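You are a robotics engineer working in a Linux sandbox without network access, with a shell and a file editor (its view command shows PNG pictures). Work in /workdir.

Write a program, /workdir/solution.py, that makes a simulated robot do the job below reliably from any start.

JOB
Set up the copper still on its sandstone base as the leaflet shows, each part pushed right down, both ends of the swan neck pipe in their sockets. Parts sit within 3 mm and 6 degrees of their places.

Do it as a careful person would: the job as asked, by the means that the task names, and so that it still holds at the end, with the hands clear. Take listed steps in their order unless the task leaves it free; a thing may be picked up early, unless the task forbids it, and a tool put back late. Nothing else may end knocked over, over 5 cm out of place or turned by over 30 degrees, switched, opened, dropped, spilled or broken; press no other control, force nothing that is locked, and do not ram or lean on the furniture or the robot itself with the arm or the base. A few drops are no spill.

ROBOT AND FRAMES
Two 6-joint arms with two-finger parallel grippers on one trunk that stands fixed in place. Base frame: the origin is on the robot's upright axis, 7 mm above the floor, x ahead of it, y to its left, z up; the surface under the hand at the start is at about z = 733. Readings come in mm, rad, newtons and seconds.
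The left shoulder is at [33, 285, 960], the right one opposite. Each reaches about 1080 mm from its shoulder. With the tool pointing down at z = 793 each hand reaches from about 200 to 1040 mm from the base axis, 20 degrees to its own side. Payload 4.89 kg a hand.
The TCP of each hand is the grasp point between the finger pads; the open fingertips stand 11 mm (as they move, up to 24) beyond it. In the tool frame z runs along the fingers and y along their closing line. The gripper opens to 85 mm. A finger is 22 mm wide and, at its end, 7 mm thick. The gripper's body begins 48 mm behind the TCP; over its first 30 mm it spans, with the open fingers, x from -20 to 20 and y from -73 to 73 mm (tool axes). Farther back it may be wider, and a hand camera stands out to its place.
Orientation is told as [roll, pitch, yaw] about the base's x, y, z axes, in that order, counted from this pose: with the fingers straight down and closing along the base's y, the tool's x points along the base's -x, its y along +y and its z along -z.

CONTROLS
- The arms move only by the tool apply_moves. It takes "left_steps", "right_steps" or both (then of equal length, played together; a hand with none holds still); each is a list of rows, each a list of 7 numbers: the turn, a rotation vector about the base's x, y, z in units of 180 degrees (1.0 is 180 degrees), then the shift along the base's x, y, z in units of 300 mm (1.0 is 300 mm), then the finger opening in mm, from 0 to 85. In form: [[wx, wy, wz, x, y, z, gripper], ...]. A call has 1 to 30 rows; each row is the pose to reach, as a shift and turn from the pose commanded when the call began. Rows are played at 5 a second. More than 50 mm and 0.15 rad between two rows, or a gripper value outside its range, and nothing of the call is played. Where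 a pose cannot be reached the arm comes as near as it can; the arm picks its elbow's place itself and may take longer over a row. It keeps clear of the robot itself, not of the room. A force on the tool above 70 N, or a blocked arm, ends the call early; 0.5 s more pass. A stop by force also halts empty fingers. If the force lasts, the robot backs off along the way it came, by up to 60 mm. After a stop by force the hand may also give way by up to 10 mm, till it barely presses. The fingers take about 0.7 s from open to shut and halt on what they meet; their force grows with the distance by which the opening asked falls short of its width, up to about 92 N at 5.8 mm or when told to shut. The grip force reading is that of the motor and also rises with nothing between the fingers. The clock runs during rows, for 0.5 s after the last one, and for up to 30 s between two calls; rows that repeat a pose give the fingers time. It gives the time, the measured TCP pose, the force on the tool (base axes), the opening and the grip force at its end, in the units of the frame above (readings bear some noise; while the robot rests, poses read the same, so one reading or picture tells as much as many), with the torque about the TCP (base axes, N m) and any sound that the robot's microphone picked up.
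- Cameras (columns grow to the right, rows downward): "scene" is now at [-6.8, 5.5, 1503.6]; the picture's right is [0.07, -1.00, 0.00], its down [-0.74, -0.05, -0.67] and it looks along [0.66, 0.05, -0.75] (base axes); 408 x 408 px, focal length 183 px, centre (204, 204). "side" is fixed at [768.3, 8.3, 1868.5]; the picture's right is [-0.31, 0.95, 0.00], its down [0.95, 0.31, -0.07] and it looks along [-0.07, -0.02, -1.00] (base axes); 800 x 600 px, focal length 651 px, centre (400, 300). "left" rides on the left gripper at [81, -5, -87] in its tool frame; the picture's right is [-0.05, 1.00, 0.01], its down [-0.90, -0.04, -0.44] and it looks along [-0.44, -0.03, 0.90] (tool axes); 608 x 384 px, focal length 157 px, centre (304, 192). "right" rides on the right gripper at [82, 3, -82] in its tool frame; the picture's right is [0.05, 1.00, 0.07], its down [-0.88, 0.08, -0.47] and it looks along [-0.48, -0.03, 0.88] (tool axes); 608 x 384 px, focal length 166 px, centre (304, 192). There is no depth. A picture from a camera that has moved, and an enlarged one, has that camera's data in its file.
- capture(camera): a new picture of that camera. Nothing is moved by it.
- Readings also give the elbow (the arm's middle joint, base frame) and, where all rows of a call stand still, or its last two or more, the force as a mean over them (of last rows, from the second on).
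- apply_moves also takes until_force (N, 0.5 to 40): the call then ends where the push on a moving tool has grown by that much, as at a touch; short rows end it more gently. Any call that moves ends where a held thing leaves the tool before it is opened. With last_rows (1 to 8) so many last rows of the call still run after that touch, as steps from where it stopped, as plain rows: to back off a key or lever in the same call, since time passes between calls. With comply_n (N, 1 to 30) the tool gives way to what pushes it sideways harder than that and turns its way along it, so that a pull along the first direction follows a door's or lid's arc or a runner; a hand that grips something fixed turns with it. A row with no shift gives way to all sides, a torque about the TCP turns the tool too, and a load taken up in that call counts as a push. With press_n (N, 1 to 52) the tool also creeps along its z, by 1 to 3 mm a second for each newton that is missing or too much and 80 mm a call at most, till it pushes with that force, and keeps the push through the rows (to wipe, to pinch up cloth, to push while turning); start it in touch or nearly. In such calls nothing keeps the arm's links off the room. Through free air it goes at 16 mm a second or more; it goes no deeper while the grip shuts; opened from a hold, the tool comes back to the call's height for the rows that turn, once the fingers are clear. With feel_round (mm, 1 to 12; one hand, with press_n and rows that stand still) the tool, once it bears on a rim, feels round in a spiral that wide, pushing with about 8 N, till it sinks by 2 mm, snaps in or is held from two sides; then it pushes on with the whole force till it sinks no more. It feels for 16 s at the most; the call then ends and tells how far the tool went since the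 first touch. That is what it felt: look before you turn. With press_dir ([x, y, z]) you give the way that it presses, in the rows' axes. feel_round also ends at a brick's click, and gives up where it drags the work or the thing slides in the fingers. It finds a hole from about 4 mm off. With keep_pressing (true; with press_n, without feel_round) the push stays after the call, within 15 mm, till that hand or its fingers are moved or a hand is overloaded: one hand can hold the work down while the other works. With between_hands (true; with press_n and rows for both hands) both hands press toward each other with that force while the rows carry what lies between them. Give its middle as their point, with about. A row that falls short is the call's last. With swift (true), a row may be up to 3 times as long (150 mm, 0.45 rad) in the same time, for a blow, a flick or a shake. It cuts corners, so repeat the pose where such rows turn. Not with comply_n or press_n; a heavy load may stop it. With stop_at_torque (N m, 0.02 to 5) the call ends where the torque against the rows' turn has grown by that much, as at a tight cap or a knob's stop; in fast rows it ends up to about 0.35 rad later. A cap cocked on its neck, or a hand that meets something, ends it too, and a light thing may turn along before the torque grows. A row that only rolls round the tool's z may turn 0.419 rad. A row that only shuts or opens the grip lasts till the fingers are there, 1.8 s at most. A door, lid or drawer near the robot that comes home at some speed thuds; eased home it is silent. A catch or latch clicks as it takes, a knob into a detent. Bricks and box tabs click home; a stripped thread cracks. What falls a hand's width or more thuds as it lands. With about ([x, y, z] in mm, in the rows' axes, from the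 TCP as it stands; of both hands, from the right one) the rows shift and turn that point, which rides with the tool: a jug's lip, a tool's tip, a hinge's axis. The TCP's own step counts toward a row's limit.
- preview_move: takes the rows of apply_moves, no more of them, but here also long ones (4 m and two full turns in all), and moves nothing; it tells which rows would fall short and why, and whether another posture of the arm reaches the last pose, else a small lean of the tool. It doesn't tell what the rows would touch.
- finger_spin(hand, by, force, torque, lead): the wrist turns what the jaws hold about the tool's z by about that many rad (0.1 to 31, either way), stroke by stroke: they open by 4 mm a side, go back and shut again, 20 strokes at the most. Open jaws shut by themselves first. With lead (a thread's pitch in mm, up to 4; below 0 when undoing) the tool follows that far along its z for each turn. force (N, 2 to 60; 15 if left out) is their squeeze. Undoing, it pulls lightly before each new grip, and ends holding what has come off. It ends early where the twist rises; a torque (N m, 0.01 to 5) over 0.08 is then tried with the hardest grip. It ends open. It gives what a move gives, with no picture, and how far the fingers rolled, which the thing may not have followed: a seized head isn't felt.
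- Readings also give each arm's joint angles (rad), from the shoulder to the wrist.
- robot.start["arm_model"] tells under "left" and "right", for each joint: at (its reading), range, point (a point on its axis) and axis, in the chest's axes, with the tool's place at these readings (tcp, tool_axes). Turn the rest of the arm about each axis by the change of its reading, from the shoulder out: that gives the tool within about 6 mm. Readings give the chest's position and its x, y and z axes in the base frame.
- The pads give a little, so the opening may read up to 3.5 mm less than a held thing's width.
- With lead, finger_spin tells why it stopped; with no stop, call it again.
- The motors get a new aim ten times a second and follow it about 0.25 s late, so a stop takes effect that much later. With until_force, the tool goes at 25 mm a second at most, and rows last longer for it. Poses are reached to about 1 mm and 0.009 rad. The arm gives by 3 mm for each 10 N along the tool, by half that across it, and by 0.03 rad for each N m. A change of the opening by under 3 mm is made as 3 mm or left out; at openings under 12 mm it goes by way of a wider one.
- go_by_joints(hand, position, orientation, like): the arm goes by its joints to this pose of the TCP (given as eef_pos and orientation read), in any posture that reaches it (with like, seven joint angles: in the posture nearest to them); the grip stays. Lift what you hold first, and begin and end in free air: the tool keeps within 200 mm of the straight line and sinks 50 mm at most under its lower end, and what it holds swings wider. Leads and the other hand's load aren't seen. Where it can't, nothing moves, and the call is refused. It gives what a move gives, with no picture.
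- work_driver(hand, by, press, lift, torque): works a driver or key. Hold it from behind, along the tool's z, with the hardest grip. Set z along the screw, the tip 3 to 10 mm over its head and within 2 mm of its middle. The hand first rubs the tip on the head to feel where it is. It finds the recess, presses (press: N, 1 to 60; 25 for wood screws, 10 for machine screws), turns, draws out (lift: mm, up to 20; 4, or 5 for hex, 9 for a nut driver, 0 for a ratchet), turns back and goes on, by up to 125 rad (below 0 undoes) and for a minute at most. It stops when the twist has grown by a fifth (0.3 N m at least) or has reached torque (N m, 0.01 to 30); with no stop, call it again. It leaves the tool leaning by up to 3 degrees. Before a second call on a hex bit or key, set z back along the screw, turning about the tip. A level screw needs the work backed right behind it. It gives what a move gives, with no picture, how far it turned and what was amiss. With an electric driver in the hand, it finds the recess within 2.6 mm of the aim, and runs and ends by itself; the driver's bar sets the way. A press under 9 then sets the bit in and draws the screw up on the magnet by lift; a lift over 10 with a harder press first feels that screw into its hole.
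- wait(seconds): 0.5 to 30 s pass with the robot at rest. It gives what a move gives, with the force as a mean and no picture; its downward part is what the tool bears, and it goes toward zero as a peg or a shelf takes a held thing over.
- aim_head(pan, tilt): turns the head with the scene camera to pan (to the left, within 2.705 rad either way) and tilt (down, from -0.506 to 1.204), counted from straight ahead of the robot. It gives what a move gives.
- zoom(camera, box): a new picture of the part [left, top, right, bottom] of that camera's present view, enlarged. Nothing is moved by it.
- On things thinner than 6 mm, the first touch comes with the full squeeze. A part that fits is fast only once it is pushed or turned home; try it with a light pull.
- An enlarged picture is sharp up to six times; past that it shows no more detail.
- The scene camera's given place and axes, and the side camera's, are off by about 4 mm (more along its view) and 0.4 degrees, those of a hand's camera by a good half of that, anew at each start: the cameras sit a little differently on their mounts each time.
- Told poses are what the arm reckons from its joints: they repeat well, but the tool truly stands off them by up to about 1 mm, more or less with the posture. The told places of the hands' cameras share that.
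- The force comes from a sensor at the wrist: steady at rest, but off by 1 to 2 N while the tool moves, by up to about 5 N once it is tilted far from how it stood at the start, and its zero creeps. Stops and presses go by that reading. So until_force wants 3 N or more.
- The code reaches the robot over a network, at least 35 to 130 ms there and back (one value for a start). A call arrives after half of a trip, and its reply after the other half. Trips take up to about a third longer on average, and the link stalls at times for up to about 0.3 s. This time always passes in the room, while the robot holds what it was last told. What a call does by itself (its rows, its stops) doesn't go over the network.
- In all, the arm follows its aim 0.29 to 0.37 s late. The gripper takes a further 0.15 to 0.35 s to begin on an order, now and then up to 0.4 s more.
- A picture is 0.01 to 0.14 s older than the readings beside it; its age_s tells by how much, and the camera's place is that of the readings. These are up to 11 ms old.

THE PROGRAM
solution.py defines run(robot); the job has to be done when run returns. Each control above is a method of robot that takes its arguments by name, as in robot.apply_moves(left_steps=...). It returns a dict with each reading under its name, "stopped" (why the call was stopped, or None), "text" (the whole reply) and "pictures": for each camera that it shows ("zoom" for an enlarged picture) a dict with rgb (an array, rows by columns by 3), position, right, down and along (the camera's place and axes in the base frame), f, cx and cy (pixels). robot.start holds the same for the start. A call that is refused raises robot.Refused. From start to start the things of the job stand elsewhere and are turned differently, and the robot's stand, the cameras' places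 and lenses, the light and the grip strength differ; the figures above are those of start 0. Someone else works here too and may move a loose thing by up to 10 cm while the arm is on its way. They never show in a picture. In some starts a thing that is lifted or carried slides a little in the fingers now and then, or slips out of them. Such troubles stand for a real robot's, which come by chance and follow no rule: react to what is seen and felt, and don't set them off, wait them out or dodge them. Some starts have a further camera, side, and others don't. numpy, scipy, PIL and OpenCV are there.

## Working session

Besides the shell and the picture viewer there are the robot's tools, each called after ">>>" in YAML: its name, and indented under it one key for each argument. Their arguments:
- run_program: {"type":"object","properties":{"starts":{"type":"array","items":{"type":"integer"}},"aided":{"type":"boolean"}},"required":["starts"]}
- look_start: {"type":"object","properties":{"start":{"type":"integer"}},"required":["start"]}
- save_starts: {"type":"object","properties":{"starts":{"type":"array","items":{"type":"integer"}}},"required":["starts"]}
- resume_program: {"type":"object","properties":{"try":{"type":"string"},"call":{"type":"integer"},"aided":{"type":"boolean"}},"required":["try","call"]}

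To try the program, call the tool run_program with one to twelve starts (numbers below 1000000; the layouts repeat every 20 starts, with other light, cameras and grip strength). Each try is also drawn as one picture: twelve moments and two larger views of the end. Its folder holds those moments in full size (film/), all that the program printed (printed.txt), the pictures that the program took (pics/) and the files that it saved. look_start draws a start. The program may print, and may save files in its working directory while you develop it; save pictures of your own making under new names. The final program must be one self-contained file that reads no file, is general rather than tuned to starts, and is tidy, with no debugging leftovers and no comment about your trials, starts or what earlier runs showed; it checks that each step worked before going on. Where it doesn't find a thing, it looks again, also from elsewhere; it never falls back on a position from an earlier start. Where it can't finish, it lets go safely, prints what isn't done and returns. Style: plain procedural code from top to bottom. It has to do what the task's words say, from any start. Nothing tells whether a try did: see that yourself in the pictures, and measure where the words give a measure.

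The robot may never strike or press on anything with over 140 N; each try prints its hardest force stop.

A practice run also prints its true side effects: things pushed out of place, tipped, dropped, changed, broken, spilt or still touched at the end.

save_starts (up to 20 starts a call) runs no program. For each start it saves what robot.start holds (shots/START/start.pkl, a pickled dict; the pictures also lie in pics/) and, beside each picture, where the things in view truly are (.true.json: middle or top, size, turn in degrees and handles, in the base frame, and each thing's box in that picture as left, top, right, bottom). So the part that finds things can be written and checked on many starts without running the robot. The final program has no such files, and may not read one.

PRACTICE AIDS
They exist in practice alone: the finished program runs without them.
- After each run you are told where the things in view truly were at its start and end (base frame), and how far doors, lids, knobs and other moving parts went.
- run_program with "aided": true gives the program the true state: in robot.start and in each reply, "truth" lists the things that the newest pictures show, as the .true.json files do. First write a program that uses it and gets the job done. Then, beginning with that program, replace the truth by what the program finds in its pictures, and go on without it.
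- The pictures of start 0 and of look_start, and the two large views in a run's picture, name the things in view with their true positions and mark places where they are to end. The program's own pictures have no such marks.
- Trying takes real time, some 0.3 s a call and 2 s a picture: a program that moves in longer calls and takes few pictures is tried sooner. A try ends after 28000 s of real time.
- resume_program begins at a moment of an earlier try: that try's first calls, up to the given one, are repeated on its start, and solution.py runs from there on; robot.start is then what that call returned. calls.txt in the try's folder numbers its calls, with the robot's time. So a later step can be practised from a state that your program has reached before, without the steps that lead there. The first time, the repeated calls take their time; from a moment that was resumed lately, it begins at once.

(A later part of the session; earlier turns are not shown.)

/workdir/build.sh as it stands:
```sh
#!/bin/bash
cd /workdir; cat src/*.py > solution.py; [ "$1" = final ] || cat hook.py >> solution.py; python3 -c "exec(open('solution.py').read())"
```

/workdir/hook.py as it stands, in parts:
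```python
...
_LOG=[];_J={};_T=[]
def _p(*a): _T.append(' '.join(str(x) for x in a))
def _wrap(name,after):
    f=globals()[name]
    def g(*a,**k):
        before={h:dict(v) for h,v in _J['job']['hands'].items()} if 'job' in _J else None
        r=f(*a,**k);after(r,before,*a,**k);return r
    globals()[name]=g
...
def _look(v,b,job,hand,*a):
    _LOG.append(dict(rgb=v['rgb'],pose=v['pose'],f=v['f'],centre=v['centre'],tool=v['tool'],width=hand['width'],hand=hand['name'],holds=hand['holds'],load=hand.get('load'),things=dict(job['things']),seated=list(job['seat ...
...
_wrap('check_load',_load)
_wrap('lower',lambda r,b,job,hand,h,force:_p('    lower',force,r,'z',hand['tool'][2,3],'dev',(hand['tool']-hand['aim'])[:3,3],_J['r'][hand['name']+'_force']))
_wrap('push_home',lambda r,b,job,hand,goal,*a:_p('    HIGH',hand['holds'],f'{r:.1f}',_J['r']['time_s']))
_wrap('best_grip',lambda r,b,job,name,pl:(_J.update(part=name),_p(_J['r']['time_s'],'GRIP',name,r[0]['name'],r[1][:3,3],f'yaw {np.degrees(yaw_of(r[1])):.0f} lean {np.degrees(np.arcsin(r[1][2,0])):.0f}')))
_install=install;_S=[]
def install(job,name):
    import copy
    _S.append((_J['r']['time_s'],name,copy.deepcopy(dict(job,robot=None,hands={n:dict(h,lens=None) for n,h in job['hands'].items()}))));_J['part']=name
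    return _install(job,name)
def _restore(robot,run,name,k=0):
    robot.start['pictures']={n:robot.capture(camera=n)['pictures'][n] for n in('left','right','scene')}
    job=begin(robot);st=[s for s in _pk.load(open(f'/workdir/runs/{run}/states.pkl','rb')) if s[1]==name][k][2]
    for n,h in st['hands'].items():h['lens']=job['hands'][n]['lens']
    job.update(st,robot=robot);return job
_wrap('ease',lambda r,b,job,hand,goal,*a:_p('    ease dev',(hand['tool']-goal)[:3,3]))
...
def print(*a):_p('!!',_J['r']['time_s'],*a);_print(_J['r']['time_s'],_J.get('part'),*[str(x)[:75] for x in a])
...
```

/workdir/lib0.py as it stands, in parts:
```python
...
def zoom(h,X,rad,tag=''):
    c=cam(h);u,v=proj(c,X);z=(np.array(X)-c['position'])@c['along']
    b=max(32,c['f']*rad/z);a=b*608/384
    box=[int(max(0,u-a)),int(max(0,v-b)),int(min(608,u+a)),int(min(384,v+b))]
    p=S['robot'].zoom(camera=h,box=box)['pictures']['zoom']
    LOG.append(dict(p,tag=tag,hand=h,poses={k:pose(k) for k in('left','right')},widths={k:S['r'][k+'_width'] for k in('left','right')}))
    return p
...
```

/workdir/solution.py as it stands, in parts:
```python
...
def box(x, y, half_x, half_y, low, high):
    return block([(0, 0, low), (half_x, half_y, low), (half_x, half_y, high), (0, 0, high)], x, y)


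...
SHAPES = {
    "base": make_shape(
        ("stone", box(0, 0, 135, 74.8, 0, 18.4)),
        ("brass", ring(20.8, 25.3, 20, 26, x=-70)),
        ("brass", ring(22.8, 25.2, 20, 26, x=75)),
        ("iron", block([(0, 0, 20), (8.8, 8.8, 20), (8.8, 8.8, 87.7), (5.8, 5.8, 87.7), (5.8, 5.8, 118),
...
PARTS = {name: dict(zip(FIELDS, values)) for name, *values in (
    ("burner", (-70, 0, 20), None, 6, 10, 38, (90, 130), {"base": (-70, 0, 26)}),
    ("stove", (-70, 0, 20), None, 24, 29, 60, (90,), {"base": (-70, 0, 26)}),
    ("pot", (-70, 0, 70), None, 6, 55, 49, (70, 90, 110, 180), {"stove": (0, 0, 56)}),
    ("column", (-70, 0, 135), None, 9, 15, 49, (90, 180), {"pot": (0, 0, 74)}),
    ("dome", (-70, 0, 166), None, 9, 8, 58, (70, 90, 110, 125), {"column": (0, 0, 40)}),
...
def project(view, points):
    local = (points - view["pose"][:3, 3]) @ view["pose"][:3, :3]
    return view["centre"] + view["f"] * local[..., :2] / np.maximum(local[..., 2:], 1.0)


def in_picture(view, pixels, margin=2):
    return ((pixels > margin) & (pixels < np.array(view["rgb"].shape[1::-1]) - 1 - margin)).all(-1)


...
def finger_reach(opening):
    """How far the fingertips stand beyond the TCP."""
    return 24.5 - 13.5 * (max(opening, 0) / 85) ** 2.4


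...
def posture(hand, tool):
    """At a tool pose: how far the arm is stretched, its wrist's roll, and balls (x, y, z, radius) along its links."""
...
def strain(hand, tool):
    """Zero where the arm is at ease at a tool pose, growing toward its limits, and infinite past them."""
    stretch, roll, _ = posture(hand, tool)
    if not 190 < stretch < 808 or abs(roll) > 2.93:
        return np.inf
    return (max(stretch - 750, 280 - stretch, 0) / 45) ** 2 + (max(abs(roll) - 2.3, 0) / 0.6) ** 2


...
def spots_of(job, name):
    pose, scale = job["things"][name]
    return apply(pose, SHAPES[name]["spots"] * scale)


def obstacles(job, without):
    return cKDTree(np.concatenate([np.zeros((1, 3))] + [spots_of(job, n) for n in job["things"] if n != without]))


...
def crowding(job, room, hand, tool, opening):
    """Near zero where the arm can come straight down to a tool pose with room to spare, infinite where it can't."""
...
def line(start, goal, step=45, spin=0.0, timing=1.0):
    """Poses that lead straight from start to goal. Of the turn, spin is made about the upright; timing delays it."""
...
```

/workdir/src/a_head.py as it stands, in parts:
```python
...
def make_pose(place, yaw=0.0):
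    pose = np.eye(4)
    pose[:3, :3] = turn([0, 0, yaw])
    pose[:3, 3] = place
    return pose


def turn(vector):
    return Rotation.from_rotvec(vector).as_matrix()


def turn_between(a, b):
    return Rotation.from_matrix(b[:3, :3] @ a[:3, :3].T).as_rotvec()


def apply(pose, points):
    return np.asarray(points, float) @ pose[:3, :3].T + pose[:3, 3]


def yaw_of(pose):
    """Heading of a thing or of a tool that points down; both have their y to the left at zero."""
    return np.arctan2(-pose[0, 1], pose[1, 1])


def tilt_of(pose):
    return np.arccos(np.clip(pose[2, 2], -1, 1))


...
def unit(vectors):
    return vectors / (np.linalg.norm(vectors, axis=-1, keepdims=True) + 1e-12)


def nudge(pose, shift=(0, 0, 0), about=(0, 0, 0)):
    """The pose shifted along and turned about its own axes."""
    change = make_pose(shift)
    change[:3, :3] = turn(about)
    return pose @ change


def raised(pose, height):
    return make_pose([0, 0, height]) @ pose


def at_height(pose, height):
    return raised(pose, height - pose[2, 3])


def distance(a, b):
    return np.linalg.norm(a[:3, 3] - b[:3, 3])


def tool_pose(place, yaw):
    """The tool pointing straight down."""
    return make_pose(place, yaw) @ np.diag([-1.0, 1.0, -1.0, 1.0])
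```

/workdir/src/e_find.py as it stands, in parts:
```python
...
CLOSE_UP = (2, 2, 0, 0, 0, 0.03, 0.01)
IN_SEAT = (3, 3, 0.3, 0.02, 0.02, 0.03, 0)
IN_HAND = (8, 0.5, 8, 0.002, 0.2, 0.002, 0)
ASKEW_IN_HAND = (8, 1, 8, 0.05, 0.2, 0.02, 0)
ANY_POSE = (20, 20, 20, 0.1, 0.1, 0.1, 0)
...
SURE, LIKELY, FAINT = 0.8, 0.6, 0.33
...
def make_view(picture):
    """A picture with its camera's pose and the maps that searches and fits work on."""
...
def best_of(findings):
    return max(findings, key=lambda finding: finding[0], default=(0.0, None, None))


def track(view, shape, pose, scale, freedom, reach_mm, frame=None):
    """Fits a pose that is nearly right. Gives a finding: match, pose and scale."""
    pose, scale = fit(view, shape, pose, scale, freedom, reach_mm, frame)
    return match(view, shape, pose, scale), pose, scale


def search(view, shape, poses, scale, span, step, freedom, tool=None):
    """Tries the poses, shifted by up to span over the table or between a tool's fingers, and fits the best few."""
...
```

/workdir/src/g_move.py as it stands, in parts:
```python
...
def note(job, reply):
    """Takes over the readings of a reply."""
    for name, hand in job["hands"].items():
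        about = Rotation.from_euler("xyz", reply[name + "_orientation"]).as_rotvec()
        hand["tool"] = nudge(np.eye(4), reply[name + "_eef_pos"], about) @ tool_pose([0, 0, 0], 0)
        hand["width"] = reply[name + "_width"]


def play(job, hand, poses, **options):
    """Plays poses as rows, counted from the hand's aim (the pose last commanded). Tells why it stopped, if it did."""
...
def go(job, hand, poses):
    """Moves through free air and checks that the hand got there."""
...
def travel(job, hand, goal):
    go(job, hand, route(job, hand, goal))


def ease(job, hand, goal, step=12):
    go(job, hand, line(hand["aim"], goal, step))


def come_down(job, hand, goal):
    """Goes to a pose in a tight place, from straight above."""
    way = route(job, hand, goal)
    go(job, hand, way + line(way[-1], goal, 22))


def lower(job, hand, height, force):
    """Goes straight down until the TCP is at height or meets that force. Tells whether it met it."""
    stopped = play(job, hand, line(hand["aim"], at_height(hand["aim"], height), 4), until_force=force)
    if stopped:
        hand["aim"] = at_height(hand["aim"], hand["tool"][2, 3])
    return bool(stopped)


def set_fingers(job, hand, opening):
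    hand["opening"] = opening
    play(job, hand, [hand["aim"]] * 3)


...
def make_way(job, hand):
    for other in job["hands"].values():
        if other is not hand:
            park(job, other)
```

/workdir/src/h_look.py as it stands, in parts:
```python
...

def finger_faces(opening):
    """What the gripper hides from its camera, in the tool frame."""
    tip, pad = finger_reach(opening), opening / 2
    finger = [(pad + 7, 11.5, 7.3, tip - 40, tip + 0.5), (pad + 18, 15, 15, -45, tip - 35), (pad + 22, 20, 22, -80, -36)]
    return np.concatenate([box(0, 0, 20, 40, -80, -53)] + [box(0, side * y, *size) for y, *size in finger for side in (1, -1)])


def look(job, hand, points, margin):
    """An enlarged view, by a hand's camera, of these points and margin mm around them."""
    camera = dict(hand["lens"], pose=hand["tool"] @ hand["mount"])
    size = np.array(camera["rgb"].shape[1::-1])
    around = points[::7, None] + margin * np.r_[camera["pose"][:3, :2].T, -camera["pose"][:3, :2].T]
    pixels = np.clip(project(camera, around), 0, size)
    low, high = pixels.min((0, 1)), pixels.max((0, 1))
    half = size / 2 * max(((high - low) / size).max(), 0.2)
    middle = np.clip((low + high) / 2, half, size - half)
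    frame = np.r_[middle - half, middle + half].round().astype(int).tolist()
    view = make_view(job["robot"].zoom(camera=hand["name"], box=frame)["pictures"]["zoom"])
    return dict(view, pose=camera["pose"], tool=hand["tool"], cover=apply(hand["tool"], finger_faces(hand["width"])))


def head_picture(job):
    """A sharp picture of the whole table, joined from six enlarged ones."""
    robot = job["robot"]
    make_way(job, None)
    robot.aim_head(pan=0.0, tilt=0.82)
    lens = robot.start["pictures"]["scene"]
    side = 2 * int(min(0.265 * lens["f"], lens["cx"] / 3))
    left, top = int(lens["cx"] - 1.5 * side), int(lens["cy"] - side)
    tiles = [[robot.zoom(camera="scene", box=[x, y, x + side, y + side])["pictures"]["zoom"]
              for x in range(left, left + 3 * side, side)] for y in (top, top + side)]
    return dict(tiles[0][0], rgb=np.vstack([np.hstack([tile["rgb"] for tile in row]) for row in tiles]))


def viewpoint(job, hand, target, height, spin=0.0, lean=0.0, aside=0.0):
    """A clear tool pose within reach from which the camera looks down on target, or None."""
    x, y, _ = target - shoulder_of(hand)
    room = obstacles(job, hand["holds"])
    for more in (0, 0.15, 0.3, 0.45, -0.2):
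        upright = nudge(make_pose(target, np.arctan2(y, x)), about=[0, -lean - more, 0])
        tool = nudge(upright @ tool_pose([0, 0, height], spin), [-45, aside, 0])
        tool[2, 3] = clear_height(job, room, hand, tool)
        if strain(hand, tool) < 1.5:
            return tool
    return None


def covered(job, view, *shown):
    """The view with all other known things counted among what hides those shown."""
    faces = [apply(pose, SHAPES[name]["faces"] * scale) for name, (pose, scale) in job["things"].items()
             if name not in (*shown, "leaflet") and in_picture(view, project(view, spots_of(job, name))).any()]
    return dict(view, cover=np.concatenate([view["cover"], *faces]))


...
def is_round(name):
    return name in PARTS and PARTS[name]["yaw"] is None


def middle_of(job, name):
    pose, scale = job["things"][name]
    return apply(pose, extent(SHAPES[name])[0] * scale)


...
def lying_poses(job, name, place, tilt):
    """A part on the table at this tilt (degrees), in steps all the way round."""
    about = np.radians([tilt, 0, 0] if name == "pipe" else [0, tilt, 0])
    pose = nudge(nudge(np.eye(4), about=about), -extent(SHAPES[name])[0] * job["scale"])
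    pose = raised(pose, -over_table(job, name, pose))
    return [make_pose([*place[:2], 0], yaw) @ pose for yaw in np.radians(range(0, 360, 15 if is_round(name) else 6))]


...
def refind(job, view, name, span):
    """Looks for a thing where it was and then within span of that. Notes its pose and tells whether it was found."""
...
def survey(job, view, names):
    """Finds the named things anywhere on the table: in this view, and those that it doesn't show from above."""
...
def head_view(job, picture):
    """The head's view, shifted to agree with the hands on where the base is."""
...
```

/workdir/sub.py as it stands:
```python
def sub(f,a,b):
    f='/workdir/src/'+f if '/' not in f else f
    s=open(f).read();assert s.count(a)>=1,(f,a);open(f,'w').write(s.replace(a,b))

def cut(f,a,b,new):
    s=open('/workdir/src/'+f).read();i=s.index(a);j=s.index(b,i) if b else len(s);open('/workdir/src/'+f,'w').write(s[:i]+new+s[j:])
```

View /tmp/a.png

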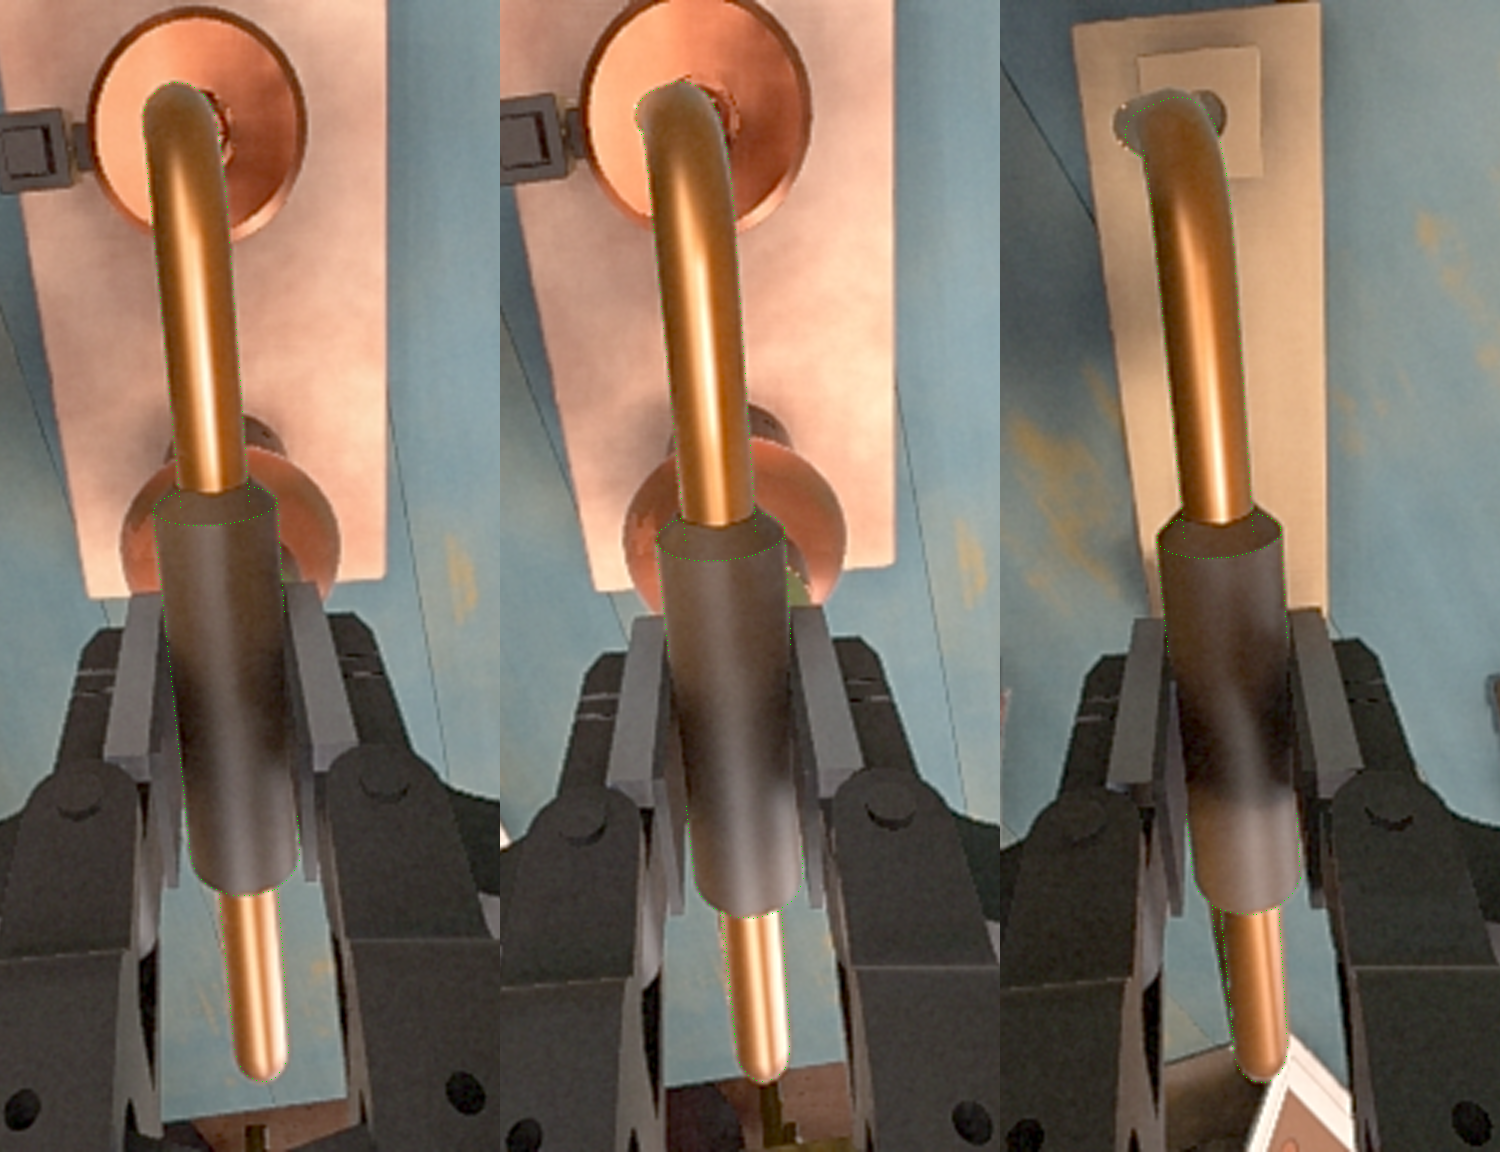

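```bash
cd /workdir && cat > src/i_job.py <<'E'


# ---------------------------------------------------------------- choosing a grip

SPINS = np.radians(range(0, 360, 15))
HOVER = 90


def seat_of(job, name):
    """Where a part is to end: in the mouths that take it, as near to its place on the base as their play allows."""
    part, scale, things = PARTS[name], job["scale"], job["things"]
    mouths = np.array([apply(things[host][0], scale * np.array(point)) for host, point in part["mouths"].items()])
    x, y, _ = mouths[-1] - mouths[0]
    yaw = np.arctan2(y, x) if len(mouths) > 1 else yaw_of(things["base"][0]) + (part["yaw"] or 0)
    place = apply(things["base"][0], scale * np.array(part["place"]))
    off = (mouths.mean(0) - place) * [1, 1, 0]
    return make_pose(place + unit(off) * max(np.linalg.norm(off) - 0.5 * is_round(name), 0), yaw)


def pipe_sleeve(job):
    """The pose of the pipe's sleeve in the pipe's frame, with x along it."""
    return nudge(np.eye(4), [0, 0, 82.6 * job["scale"]], [0, 0.127, 0])


def places_in_seat(job, hand, name):
    """The poses in which a part may be put in, each with its cost."""
    return [(0, nudge(seat_of(job, name), about=[0, 0, spin])) for spin in (SPINS if is_round(name) else [0])]


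def places_aside(job, hand, name):
    """The poses in which a part may be set down, each with its cost: upright, nearly so, or half way there."""
    if name == "pipe":
        return [(0, raised(job["things"]["holder"][0], 14 * job["scale"]))]
    spots = np.array([(x, y * hand["side"], job["table"]) for x in range(420, 761, 30) for y in range(-150, 451, 30)])
    free = obstacles(job, name).query(spots)[0]
    spot = spots[np.argmin(np.linalg.norm(spots - middle_of(job, name), axis=1) - 8 * np.minimum(free, 130))]
    tilts = [(0, 0)] + [(8, 17), (8, -17)] * is_round(name) + [(40, 90)] * int(tilt_of(job["things"][name][0]) > 2)
    return [(cost, pose) for cost, tilt in tilts for pose in lying_poses(job, name, spot, tilt)]


def places_between(job, hand, name):
    """The poses in which a hand may hold the pipe out, with its top leaning toward the other hand."""
    middle = [480, 0, job["table"] + 330]
    leaning = [nudge(make_pose(middle, yaw), about=[hand["side"] * np.pi / 4, 0, 0]) for yaw in (0, 0.4, -0.4)]
    return [(cost, nudge(pose, about=[0, 0, spin]) @ np.linalg.inv(pipe_sleeve(job)))
            for cost, pose in zip((0, 2, 2), leaning) for spin in (0, np.pi)]


def top_grips(job, name):
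    """Yields the ways to hold a part by its sides: a cost, the tool's pose in the part's frame, and the width held."""
    tips, width = PARTS[name]["tips"] * job["scale"], PARTS[name]["width"] * job["scale"]
    spins = [(0, 0)] if is_round(name) else [(0, 0), (3 if name == "bracket" else 0, np.pi)]
    most = 0.75 + tilt_of(job["things"][name][0])
    for lean in sorted(np.arange(-2.5, 2.6, 0.25), key=abs):
        for cost, spin in spins if abs(lean) <= most else []:
            pivot = tool_pose([0, 0, tips + 9 * abs(np.cos(lean)) + 11 * abs(np.sin(lean))], spin)
            yield cost, nudge(nudge(pivot, about=[0, lean, 0]), [0, 0, 9 - finger_reach(width)]), width


def cross_grips(job, name):
    """Like top_grips, for the pipe when it lies flat: across its tube, leaving the sleeve free."""
    width = 8.8 * job["scale"]
    for lean, overlap in ((0, 6), (0.25, 3.4), (-0.25, 3.4)):
        for along in (43, -43):
            for roll, spin in ((0.5, 0), (0.5, 1), (-0.5, 0), (-0.5, 1)):
                pivot = nudge(pipe_sleeve(job), [along, 0, 0], [roll * np.pi, 0, 0])
                pivot = nudge(nudge(pivot, about=[0, 0, spin * np.pi]), about=[0, lean, 0])
                yield 20 * abs(lean), nudge(pivot, [0, 0, overlap * job["scale"] - finger_reach(width)]), width


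def peek_pose(name, tool):
    """A pose above and beside this one, from which the camera sees past the held part to its seat."""
    ahead, aside, above = (60, 35, 75) if name == "pipe" else (45, 0, PARTS[name]["depth"] + 55)
    return make_pose(turn([0, 0, yaw_of(tool)]) @ [ahead + 60 * tool[2, 0], aside, above]) @ tool


def effort(job, room, hand, tool, above, opening):
    """What it costs a hand to come to a tool pose by way of the pose above."""
    lean = np.pi - tilt_of(tool)
    cost = 5 * lean + max(strain(hand, tool), strain(hand, above)) if lean < 1.2 else np.inf
    if cost < np.inf:
        cost += crowding(job, room, hand, tool, min(opening, 85))
        cost += 0.25 * abs(posture(hand, tool)[1] - posture(hand, hand["aim"])[1])
    return cost


def best_place(job, room, hand, name, load, width, places):
    """The least cost of bringing a part so held to one of the places, and that place's number."""
    tools = [(cost, pose @ np.linalg.inv(load)) for cost, pose in places]
    costs = [cost + effort(job, room, hand, tool, peek_pose(name, tool), width + 14) for cost, tool in tools]
    return min(costs), int(np.argmin(costs))


def best_grip(job, name, grips_for, places_for):
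    """The easiest way for a free hand to take a part and bring it to a place: hand, tool pose, load and width."""
    pose, room = job["things"][name][0], obstacles(job, name)
    spins = [0] if not is_round(name) else SPINS if abs(pose[2, 2]) > 0.9 else [0, np.pi]
    least, best = np.inf, None
    for hand in job["hands"].values():
        places = places_for(job, hand, name)
        for extra, grip, width in [] if hand["holds"] else grips_for(job, name):
            tools = [nudge(pose, about=[0, 0, spin]) @ grip for spin in spins]
            costs = [effort(job, room, hand, tool, raised(tool, HOVER), width + 20) + distance(hand["aim"], tool) / 600
                     + 10 * sum(alike(tool, other) for other in hand["failed"]) for tool in tools]
            cost, load = extra + min(costs), np.linalg.inv(grip)
            if cost < least:
                cost += best_place(job, room, hand, name, load, width, places)[0]
            if cost < least:
                least, best = cost, (hand, tools[np.argmin(costs)], load, width)
    if best is None:
        raise RuntimeError(f"no hand can take the {name} where it is to go")
    return best


def choose_place(job, hand, places_for):
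    """The number of the easiest place for the held part."""
    name = hand["holds"]
    places = places_for(job, hand, name)
    cost, number = best_place(job, obstacles(job, name), hand, name, hand["load"], hand["held_width"], places)
    if cost == np.inf:
        raise RuntimeError(f"the {name} can't be put down as it is held")
    return number


# ---------------------------------------------------------------- taking and letting go

def marker_of(job, name):
    """The thing by which a part is found."""
    return "holder" if name == "pipe" and job["pipe in holder"] else name


def look_before_taking(job, hand, name):
    """Finds a part and its neighbours anew from above."""
    name = marker_of(job, name)
    view = look(job, hand, spots_of(job, name), 125)
    if not refind(job, view, name, 150):
        del job["things"][name]
        raise RuntimeError(f"the {name} is not where it was")
    for other in list(job["things"]):
        loose = other not in (name, "leaflet", "pipe", *job["seated"])
        if loose and in_picture(view, project(view, spots_of(job, other))).mean() > 0.8:
            refind(job, view, other, 0)


def back_off(job, hand):
    """Draws the open fingers back along their length and then upward."""
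    back = nudge(hand["aim"], [0, 0, -36])
    go(job, hand, line(hand["aim"], back, 12) + line(back, raised(back, 25)))


def close_on(job, hand, name, load, width):
    """Shuts the fingers and checks that they hold the part. The hand's load is the part's pose in the tool frame."""
    set_fingers(job, hand, 0)
    if not max(width - 6, 3) < hand["width"] < width + 3:
        hand["failed"].append(hand["aim"])
        set_fingers(job, hand, min(width + 20, 85))
        back_off(job, hand)
        raise RuntimeError(f"the fingers didn't close on the {name}")
    hand.update(holds=name, load=load, held_width=width, misses=0)


def take(job, name, grips_for, places_for):
    """Picks a part up so that it can go to one of its places. Gives the hand that holds it."""
    hand, grip, load, width = best_grip(job, name, grips_for, places_for)
    for _ in range(4):
        make_way(job, hand)
        hand["opening"] = min(width + 20, 85)
        travel(job, hand, raised(grip, HOVER))
        look_before_taking(job, hand, name)
        hand, grip, load, width = best_grip(job, name, grips_for, places_for)
        if distance(hand["aim"], at_height(grip, hand["aim"][2, 3])) < 40:
            break
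    else:
        raise RuntimeError(f"the {name} doesn't stay in one place")
    come_down(job, hand, at_height(grip, max(spots_of(job, name)[:, 2].max() + 24, grip[2, 3] + 20)))
    if lower(job, hand, grip[2, 3], 8, 4) and hand["tool"][2, 3] > grip[2, 3] + 3:
        hand["failed"].append(grip)
        raise RuntimeError(f"the fingers met something on their way down to the {name}")
    view = covered(job, look(job, hand, spots_of(job, name), 15), name)
    freedom = ANY_POSE if name in job["fallen"] else CLOSE_UP
    score, pose, size = track(view, SHAPES[name], job["things"][name][0], job["scale"], freedom, 2)
    if score < max(FAINT, search(view, SHAPES[name], [pose], job["scale"], 24, 1.5, freedom)[0] - 0.15):
        raise RuntimeError(f"the {name} is not between the fingers")
    job["things"][name] = (pose, size)
    load[[0, 2], 3] = (np.linalg.inv(hand["tool"]) @ pose)[[0, 2], 3]
    close_on(job, hand, name, load, width)
    job["pipe in holder"] &= name != "pipe"
    ease(job, hand, raised(hand["aim"], 24))
    return hand


def release(job, hand):
    name = hand["holds"]
    job["things"][name] = (hand["tool"] @ hand["load"], job["things"][name][1])
    job["fallen"].add(name)
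    hand["holds"] = None
    set_fingers(job, hand, hand["held_width"] + 14)
    back_off(job, hand)


def hand_over(job, giver):
    """Passes the pipe to the other hand, which takes it by its sleeve. Gives that hand."""
    make_way(job, giver)
    place = places_between(job, giver, "pipe")[choose_place(job, giver, places_between)][1]
    travel(job, giver, place @ np.linalg.inv(giver["load"]))
    check_load(job, giver, look(job, giver, held_spots(job, giver), 20))
    taker, grip, load, width = best_grip(job, "pipe", top_grips, places_in_seat)
    taker["opening"] = width + 20
    travel(job, taker, nudge(grip, [0, 0, -HOVER]))
    ease(job, taker, grip)
    close_on(job, taker, "pipe", load, width)
    release(job, giver)
    make_way(job, taker)
    return taker


# ---------------------------------------------------------------- checking

def held_spots(job, hand):
    return apply(hand["tool"] @ hand["load"], SHAPES[hand["holds"]]["spots"] * job["scale"])


def held_across(hand):
    return abs(hand["load"][2, 1]) > 0.7


def check_load(job, hand, view):
    """Finds how the part now lies in the fingers, in which it may have slid and turned."""
    name, tool = hand["holds"], hand["tool"]
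    shape, size = SHAPES[name], job["things"][name][1]
    freedom = IN_HAND if name == "pipe" and not held_across(hand) else ASKEW_IN_HAND
    slid = kept = track(view, shape, tool @ hand["load"], size, freedom if name == "pipe" else IN_HAND, 1, tool)
    for depths, most, span in (((0, 20), 0.42, 14), ((0,), 0.12, 6)):
        poses = [nudge(tool, [0, 0, depth], [0, angle, 0]) @ np.linalg.inv(tool) @ slid[1]
                 for depth in depths for angle in np.linspace(-most, most, 13)]
        slid = best_of([slid, search(view, shape, poses, size, span, span / 12, freedom, tool)])
    score, pose, _ = slid if slid[0] > kept[0] + 0.06 else kept
    if score < FAINT:
        raise RuntimeError(f"the {name} doesn't show in the fingers")
    hand["load"], job["things"][name] = np.linalg.inv(tool) @ pose, (pose, size)


def check_roll(job, hand):
    """Has the head see how far the pipe has rolled about its sleeve, since the hand's camera sees it edge on."""
    view = covered(job, head_close_up(job, hand, held_spots(job, hand)), "pipe")
    sleeve, back = hand["tool"] @ hand["load"] @ pipe_sleeve(job), np.linalg.inv(pipe_sleeve(job))
    poses = [nudge(sleeve, about=[roll, 0, 0]) @ back for roll in np.linspace(-0.3, 0.3, 21)]
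    score, pose, _ = search(view, SHAPES["pipe"], poses, job["scale"], 30, 1.5, ROLLING)
    if score > FAINT:
        roll = turn_between(sleeve @ back, pose) @ sleeve[:3, 0]
        hand["load"] = nudge(hand["load"] @ pipe_sleeve(job), about=[roll, 0, 0]) @ back


def check_base(job, hand):
    """Finds the base anew, and what the hand holds. Gives the view."""
    points = np.r_[spots_of(job, "base"), held_spots(job, hand)] if hand["holds"] else spots_of(job, "base")
    for margin, span in ((20, 0), (130, 150)):
        view = look(job, hand, points, margin)
        if hand["holds"]:
            check_load(job, hand, view)
        if refind(job, view, "base", span):
            return view
    raise RuntimeError("the base is not where it was")


def check_seated(job, view, name):
    """Whether the view shows a part in its seat. Notes that, and just where it is."""
    view, shape, seat, scale = covered(job, view, name), SHAPES[name], seat_of(job, name), job["scale"]
    pose = at_height(job["things"][name][0], seat[2, 3])
    score, pose, _ = best_of([track(view, shape, pose, scale, IN_SEAT, 1.5),
                              search(view, shape, [pose, seat], scale, 5, 1, IN_SEAT)])
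    if score > FAINT and distance(pose, seat) < 3 and tilt_of(pose) < 0.08:
        job["things"][name] = (pose, scale)
        job["seated"].add(name)
    else:
        job["seated"].discard(name)
    return name in job["seated"]


def inspect(job, hand):
    """Looks at the topmost part on each side of the still, and on down as long as they are out of their seats."""
    for stack in (("dome", "column", "pot", "stove", "burner"), ("cooler", "bracket", "flask")):
        for name in stack:
            tool = viewpoint(job, hand, middle_of(job, name), 120) if name in job["seated"] else None
            if tool is not None:
                travel(job, hand, tool)
                check_base(job, hand)
                if check_seated(job, look(job, hand, spots_of(job, name), 20), name):
                    break


# ---------------------------------------------------------------- putting a part in

def push_home(job, hand, goal):
    """Lowers the held part gently, stirs it if it meets a rim, and pushes it once it is in. Gives how high it stays."""
    height, free_force = goal[2, 3], hand["force"][2]
    lower(job, hand, height - 8, 4, 1.5)
    if hand["tool"][2, 3] > height + 2:
        stir(job, hand, max(free_force + 3.5, 1))
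    for force in (15, 30) if hand["tool"][2, 3] < height + PARTS[hand["holds"]]["depth"] - 3 else ():
        if not lower(job, hand, height - 6 - 0.6 * force, force, 2):
            raise RuntimeError(f"the {hand['holds']} met nothing in its seat")
        if hand["tool"][2, 3] < height + 1.5:
            break
    return hand["tool"][2, 3] - height


def insert(job, hand):
    """Brings the held part to its seat and pushes it right down."""
    name = hand["holds"]
    entry = PARTS[name]["depth"] * job["scale"] + 12
    number = choose_place(job, hand, places_in_seat)

    def goal():
        return places_in_seat(job, hand, name)[number][1] @ np.linalg.inv(hand["load"])

    travel(job, hand, peek_pose(name, goal()))
    view = check_base(job, hand)
    for host in PARTS[name]["mouths"]:
        if host != "base" and not check_seated(job, view, host):
            raise RuntimeError(f"the {host} doesn't show in its seat")
    come_down(job, hand, raised(goal(), entry))
    check_load(job, hand, look(job, hand, held_spots(job, hand), 15))
    if name == "pipe":
        check_roll(job, hand)
    ease(job, hand, raised(goal(), entry - 6))
    high = push_home(job, hand, goal())
    if high > 2.8:
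        ease(job, hand, raised(hand["aim"], entry), 5)
        raise RuntimeError(f"the {name} stops {high:.0f} mm short of its seat")


def set_down(job, hand):
    """Sets the held part down on a free spot of the table, or the pipe in its holder."""
    name = hand["holds"]
    place = places_aside(job, hand, name)[choose_place(job, hand, places_aside)][1]
    travel(job, hand, raised(place, 40) @ np.linalg.inv(hand["load"]))
    try:
        check_load(job, hand, look(job, hand, held_spots(job, hand), 15))
    except RuntimeError as trouble:
        print(f"Trouble: {trouble}.")
    if name == "pipe":
        check_roll(job, hand)
    goal = place @ np.linalg.inv(hand["load"])
    travel(job, hand, raised(goal, 20))
    if name == "pipe":
        job["pipe in holder"] = push_home(job, hand, goal) < 4
    else:
        lower(job, hand, goal[2, 3] - 20, 5, 3)
    release(job, hand)


# ---------------------------------------------------------------- the job

def loaded_hand(job):
    """The hand that still has a part between its fingers, if any. After a slip, the still is looked over."""
    for hand in job["hands"].values():
        name = hand["holds"]
        if name:
            set_fingers(job, hand, 0)
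            if hand["width"] > 3:
                return hand
            hand["holds"], seat = None, seat_of(job, name)
            job["fallen"].add(name)
            job["things"][name] = (seat, job["scale"])
            if distance(at_height(hand["tool"] @ hand["load"], seat[2, 3]), seat) > 20:
                del job["things"][name]
            make_way(job, hand)
            inspect(job, hand)
    return None


def fetch(job, name):
    """Takes a part from wherever it now is, and stands it up first if it has fallen over. Gives the hand."""
    marker = marker_of(job, name)
    if marker not in job["things"] and survey(job, head_view(job, head_picture(job)), [marker]):
        raise RuntimeError(f"the {marker} is nowhere to be seen")
    tilt = tilt_of(job["things"][name][0])
    if name == "pipe" and tilt > 0.8:
        return take(job, name, cross_grips, places_between)
    if name != "pipe" and tilt > 0.45:
        set_down(job, take(job, name, top_grips, places_aside))
    return take(job, name, top_grips, places_in_seat)


def install(job, name):
    """One attempt to put a part in its seat."""
    hand = loaded_hand(job)
    if hand and not held_across(hand) and (hand["holds"] != name or hand["misses"] >= 3):
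        set_down(job, hand)
    if not hand or not hand["holds"]:
        hand = fetch(job, name)
    if held_across(hand):
        hand = hand_over(job, hand)
    hand["misses"] += 1
    insert(job, hand)
    release(job, hand)
    if not check_seated(job, look(job, hand, spots_of(job, name), 20), name):
        raise RuntimeError(f"the {name} doesn't sit right")


def assemble(job):
    """Puts in the first part that is missing, again and again."""
    attempts = dict.fromkeys(PARTS, 0)
    while job["seated"] != set(PARTS):
        name = next(name for name in PARTS if name not in job["seated"])
        attempts[name] += 1
        if attempts[name] > 10:
            raise RuntimeError(f"the {name} won't go in")
        try:
            install(job, name)
        except RuntimeError as trouble:
            print(f"Trouble: {trouble}.")


def clear_hands(job):
    hand = loaded_hand(job)
    if hand:
        set_down(job, hand)
    make_way(job, None)


def begin(robot):
    """All that the program knows, in one dict; things maps a name to a pose and a scale."""
    job = {"robot": robot, "hands": {"left": {"side": 1}, "right": {"side": -1}}, "things": {}, "seated": set(),
           "fallen": set(), "table": 740.0, "scale": 1.0, "pipe in holder": True}
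    note(job, robot.start)
    for name, hand in job["hands"].items():
        lens = make_view(robot.start["pictures"][name])
        hand.update(name=name, aim=hand["tool"], opening=85, holds=None, failed=[], lens=lens,
                    mount=np.linalg.inv(hand["tool"]) @ lens["pose"])
    robot.aim_head(pan=0.0, tilt=0.82)
    job["head"] = make_view(robot.capture(camera="scene")["pictures"]["scene"])
    return job


def run(robot):
    job = begin(robot)
    for stages in ((learn_scene, assemble), (clear_hands,)):
        try:
            for stage in stages:
                stage(job)
        except (RuntimeError, robot.Refused) as trouble:
            print(f"Stopped: {trouble}.")
    missing = [name for name in PARTS if name not in job["seated"]]
    print("Not done: " + ", ".join(missing) if missing else "The still is set up.")
E
python3 - <<'E'
from sub import *
sub('a_head.py','''def tool_pose(''','''def alike(a, b):
    return distance(a, b) < 15 and np.linalg.norm(turn_between(a, b)) < 0.3


def tool_pose(''')
sub('e_find.py','''IN_HAND = (8, 0.5, 8, 0.002, 0.2, 0.002, 0)
ASKEW''','''IN_HAND = (8, 0.5, 8, 0, 0.2, 0.003, 0)
ROLLING = (20, 20, 20, 0.05, 0.01, 0.01, 0)
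ASKEW''')
sub('g_move.py','''        hand["width"] = reply[name + "_width"]''','''        hand["width"], hand["force"] = reply[name + "_width"], reply[name + "_force"]''')
cut('g_move.py','def lower(','def set_fingers','''def lower(job, hand, height, force, step):
    """Goes straight down until the TCP is at height or meets that force. Tells whether it met it."""
    stopped = play(job, hand, line(hand["aim"], at_height(hand["aim"], height), step), until_force=force)
    if stopped:
        hand["aim"] = at_height(hand["aim"], hand["tool"][2, 3])
    return bool(stopped)


def stir(job, hand, force):
    """Presses down lightly while it spirals out by 3 mm and back, so that a part on a rim finds its way in."""
    shares = np.arange(1, 31) / 30
    shifts = 3 * np.minimum(shares / 0.7, (1 - shares) / 0.3) * np.exp(7.5j * np.pi * shares)
    poses = [make_pose([shift.real, shift.imag, 0]) @ hand["aim"] for shift in shifts]
    play(job, hand, poses, press_n=force, press_dir=[0, 0, -1])
    hand["aim"] = hand["tool"]


''')
cut('h_look.py','def finger_faces','def viewpoint','''def finger_faces(opening):
    """What the gripper hides from a camera, in the tool frame."""
    tip, pad = finger_reach(opening), opening / 2
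    finger = [(pad + 7, 11.5, 7.3, tip - 40, tip + 0.5), (pad + 18, 15, 15, -45, tip - 35),
              (pad + 22, 20, 22, -80, -36)]
    fingers = [box(0, side * y, *size) for y, *size in finger for side in (1, -1)]
    return np.concatenate([box(0, 0, 20, 40, -80, -53), *fingers])


def enlarged(job, name, camera, points, margin):
    """An enlarged view of these points and margin mm around them."""
    size = np.array(camera["rgb"].shape[1::-1])
    around = points[::7, None] + margin * np.r_[camera["pose"][:3, :2].T, -camera["pose"][:3, :2].T]
    pixels = np.clip(project(camera, around), 0, size)
    low, high = pixels.min((0, 1)), pixels.max((0, 1))
    half = size / 2 * max(((high - low) / size).max(), 0.17)
    middle = np.clip((low + high) / 2, half, size - half)
    frame = np.r_[middle - half, middle + half].round().astype(int).tolist()
    return make_view(job["robot"].zoom(camera=name, box=frame)["pictures"]["zoom"])


def look(job, hand, points, margin):
    """A close view of these points by a hand's camera."""
    camera = dict(hand["lens"], pose=hand["tool"] @ hand["mount"])
    view = enlarged(job, hand["name"], camera, points, margin)
    return dict(view, pose=camera["pose"], tool=hand["tool"], cover=apply(hand["tool"], finger_faces(hand["width"])))


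def head_close_up(job, hand, points):
    """A close view, by the head's camera, of these points near a hand."""
    view = enlarged(job, "scene", job["head"], points, 25)
    return dict(view, cover=apply(hand["tool"], finger_faces(hand["width"])))


def head_picture(job):
    """A sharp picture of the whole table, joined from six enlarged ones."""
    make_way(job, None)
    centre = job["head"]["centre"] + 0.5
    side = 2 * int(min(0.265 * job["head"]["f"], centre[0] / 3))
    left, top = int(centre[0] - 1.5 * side), int(centre[1] - side)
    tiles = [[job["robot"].zoom(camera="scene", box=[x, y, x + side, y + side])["pictures"]["zoom"]
              for x in range(left, left + 3 * side, side)] for y in (top, top + side)]
    return dict(tiles[0][0], rgb=np.vstack([np.hstack([tile["rgb"] for tile in row]) for row in tiles]))


''')
s=open('hook.py').read()
s=s.replace("lambda r,b,job,name,pl:","lambda r,b,job,name,*a:")
s=s.replace("_install=install;","""def _hcu(v,b,job,hand,*a):
    _look(dict(v,tool=hand['tool']),b,job,hand);_LOG[-1]['tag']='headclose'
_wrap('head_close_up',_hcu)
_wrap('check_roll',lambda r,b,job,hand:_p('    ROLL',np.degrees(turn_between(b[hand['name']]['load'],hand['load']))))
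_wrap('stir',lambda r,b,job,hand,f:_p('    STIR',f,(hand['tool']-b[hand['name']]['tool'])[:3,3]))
_install=install;""").replace("dict(job,robot=None,","dict(job,robot=None,head=None,").replace("    job.update(st,robot=robot);return job","    for h in st['hands'].values():h.setdefault('failed',[])\n    job.update(st,robot=robot,head=job['head'],seated=set(st['seated']));job['fallen']|=job['seated'];return job")
open('hook.py','w').write(s)
E
cat > ex6.py <<'E'

def _run(robot):
    job=_restore(robot,RUN,NAME);name=NAME
    hand=fetch(job,name)
    for drop in DROPS:
        goal=nudge(make_pose([drop[0],drop[1],job['table']+drop[2]]),about=drop[3])@make_pose(-hand['aim'][:3,3])@hand['aim']
        travel(job,hand,goal)
        set_fingers(job,hand,85);robot.wait(seconds=1)
    global PARTS
    n=0
    while name not in job['seated'] and n<8:
        n+=1
        try:install(job,next(p for p in PARTS if p not in job['seated']))
        except RuntimeError as e:print('Trouble',e)
    clear_hands(job);print(job['seated'])
E
./build.sh; cat ex6.py >> solution.py; cat >> solution.py <<'E'
RUN,NAME='011_start122','pipe'
DROPS=[(600,-200,270,(0,0,0.5))]
E
```

```text
(no output)
```

>>> resume_program:
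  try: "011_start122"
  call: 165

```text
start 122: the program crashed; ended at 285 s after 9 calls; force stops 0; side effects: the hand isn't clear of still neck; picture: runs/014_start122/film.png
truly, at the start (base frame, mm): sandstone still base middle [663.0, 31.0, 796.0], turned 166.0 degrees; brass spirit burner middle [454.0, -10.0, 754.0], turned -142.0 degrees; iron stove drum middle [793.0, 314.0, 762.0], turned 143.0 degrees; copper still pot middle [613.0, 486.0, 772.0], turned -59.0 degrees; brass herb column middle [411.0, 181.0, 754.0], turned -88.0 degrees; copper onion dome middle [674.0, -202.0, 763.0], turned -155.0 degrees; blue scent flask middle [525.0, 262.0, 764.0], turned 34.0 degrees; iron ring bracket middle [586.0, -363.0, 745.0], turned 35.0 degrees; copper cooler drum middle [459.0, -205.0, 779.0], turned 68.0 degrees; copper swan neck pipe middle [813.0, -240.0, 799.0], turned -98.0 degrees; pipe holder middle [813.0, -240.0, 774.0], turned -98.0 degrees; bag of rose petals middle [999.0, -144.0, 752.0], turned -129.0 degrees
truly, at the end (base frame, mm): sandstone still base middle [663.0, 31.0, 796.0], turned 166.0 degrees; iron stove drum middle [736.0, 12.0, 784.0], turned 117.0 degrees; copper still pot middle [737.0, 12.0, 846.0], turned -103.0 degrees; brass herb column middle [736.0, 12.0, 897.0], turned -104.0 degrees; copper onion dome middle [736.0, 12.0, 940.0], turned -91.0 degrees; blue scent flask middle [585.0, 51.0, 786.0], turned -31.0 degrees; iron ring bracket middle [581.0, 34.0, 839.0], turned 166.0 degrees; copper cooler drum middle [585.0, 52.0, 869.0], turned 86.0 degrees; copper swan neck pipe middle [813.0, -240.0, 799.0], turned -98.0 degrees; pipe holder middle [813.0, -240.0, 774.0], turned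 -98.0 degrees; bag of rose petals middle [999.0, -144.0, 752.0], turned -129.0 degrees; bag of rose petals middle [1079.0, -390.0, 752.0], turned -43.0 degrees
cpu 1
Traceback (most recent call last):
  File "solution.py", line 1427, in run
    try:_run(robot)
        ~~~~^^^^^^^
  File "solution.py", line 1433, in _run
    hand=fetch(job,name)
  File "solution.py", line 1301, in fetch
    return take(job, name, top_grips, places_in_seat)
  File "solution.py", line 1094, in take
    if lower(job, hand, grip[2, 3], 8, 4) and hand["tool"][2, 3] > grip[2, 3] + 3:
       ~~~~~^^^^^^^^^^^^^^^^^^^^^^^^^^^^^
  File "solution.py", line 1375, in g
    r=f(*a,**k);after(r,before,*a,**k);return r
                ~~~~~^^^^^^^^^^^^^^^^^
TypeError: <lambda>() takes 6 positional arguments but 7 were given
```

```bash
cd /workdir && sed -i 's/lambda r,b,job,hand,h,force:/lambda r,b,job,hand,h,force,st:/' hook.py && cat > exb.sh <<'E'
#!/bin/bash
# exb.sh exN.py "python tail"
cd /workdir; ./build.sh; cat $1 >> solution.py; echo "$2" >> solution.py
E
chmod +x exb.sh; ./exb.sh ex6.py "RUN,NAME='011_start122','pipe';DROPS=[(600,-200,270,(0,0,0.5))]"
```

```text
(no output)
```

>>> resume_program:
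  try: "011_start122"
  call: 165

```text
start 122: the program ran to its end; ended at 362 s after 58 calls; force stops 0; side effects: none; picture: runs/015_start122/film.png
truly, at the start (base frame, mm): sandstone still base middle [663.0, 31.0, 796.0], turned 166.0 degrees; brass spirit burner middle [454.0, -10.0, 754.0], turned -142.0 degrees; iron stove drum middle [793.0, 314.0, 762.0], turned 143.0 degrees; copper still pot middle [613.0, 486.0, 772.0], turned -59.0 degrees; brass herb column middle [411.0, 181.0, 754.0], turned -88.0 degrees; copper onion dome middle [674.0, -202.0, 763.0], turned -155.0 degrees; blue scent flask middle [525.0, 262.0, 764.0], turned 34.0 degrees; iron ring bracket middle [586.0, -363.0, 745.0], turned 35.0 degrees; copper cooler drum middle [459.0, -205.0, 779.0], turned 68.0 degrees; copper swan neck pipe middle [813.0, -240.0, 799.0], turned -98.0 degrees; pipe holder middle [813.0, -240.0, 774.0], turned -98.0 degrees; bag of rose petals middle [999.0, -144.0, 752.0], turned -129.0 degrees
truly, at the end (base frame, mm): sandstone still base middle [663.0, 31.0, 796.0], turned 166.0 degrees; iron stove drum middle [736.0, 12.0, 784.0], turned 117.0 degrees; copper still pot middle [737.0, 12.0, 846.0], turned -103.0 degrees; brass herb column middle [736.0, 12.0, 897.0], turned -104.0 degrees; copper onion dome middle [735.0, 12.0, 940.0], turned -91.0 degrees; blue scent flask middle [585.0, 51.0, 786.0], turned -31.0 degrees; iron ring bracket middle [581.0, 34.0, 839.0], turned 166.0 degrees; copper cooler drum middle [585.0, 51.0, 869.0], turned 86.0 degrees; copper swan neck pipe middle [661.0, 32.0, 954.0], turned 164.0 degrees
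362.3 pipe {'column', 'burner', 'flask', 'dome', 'bracket', 'cooler', 'pipe', 'pot', '
cpu 7
```

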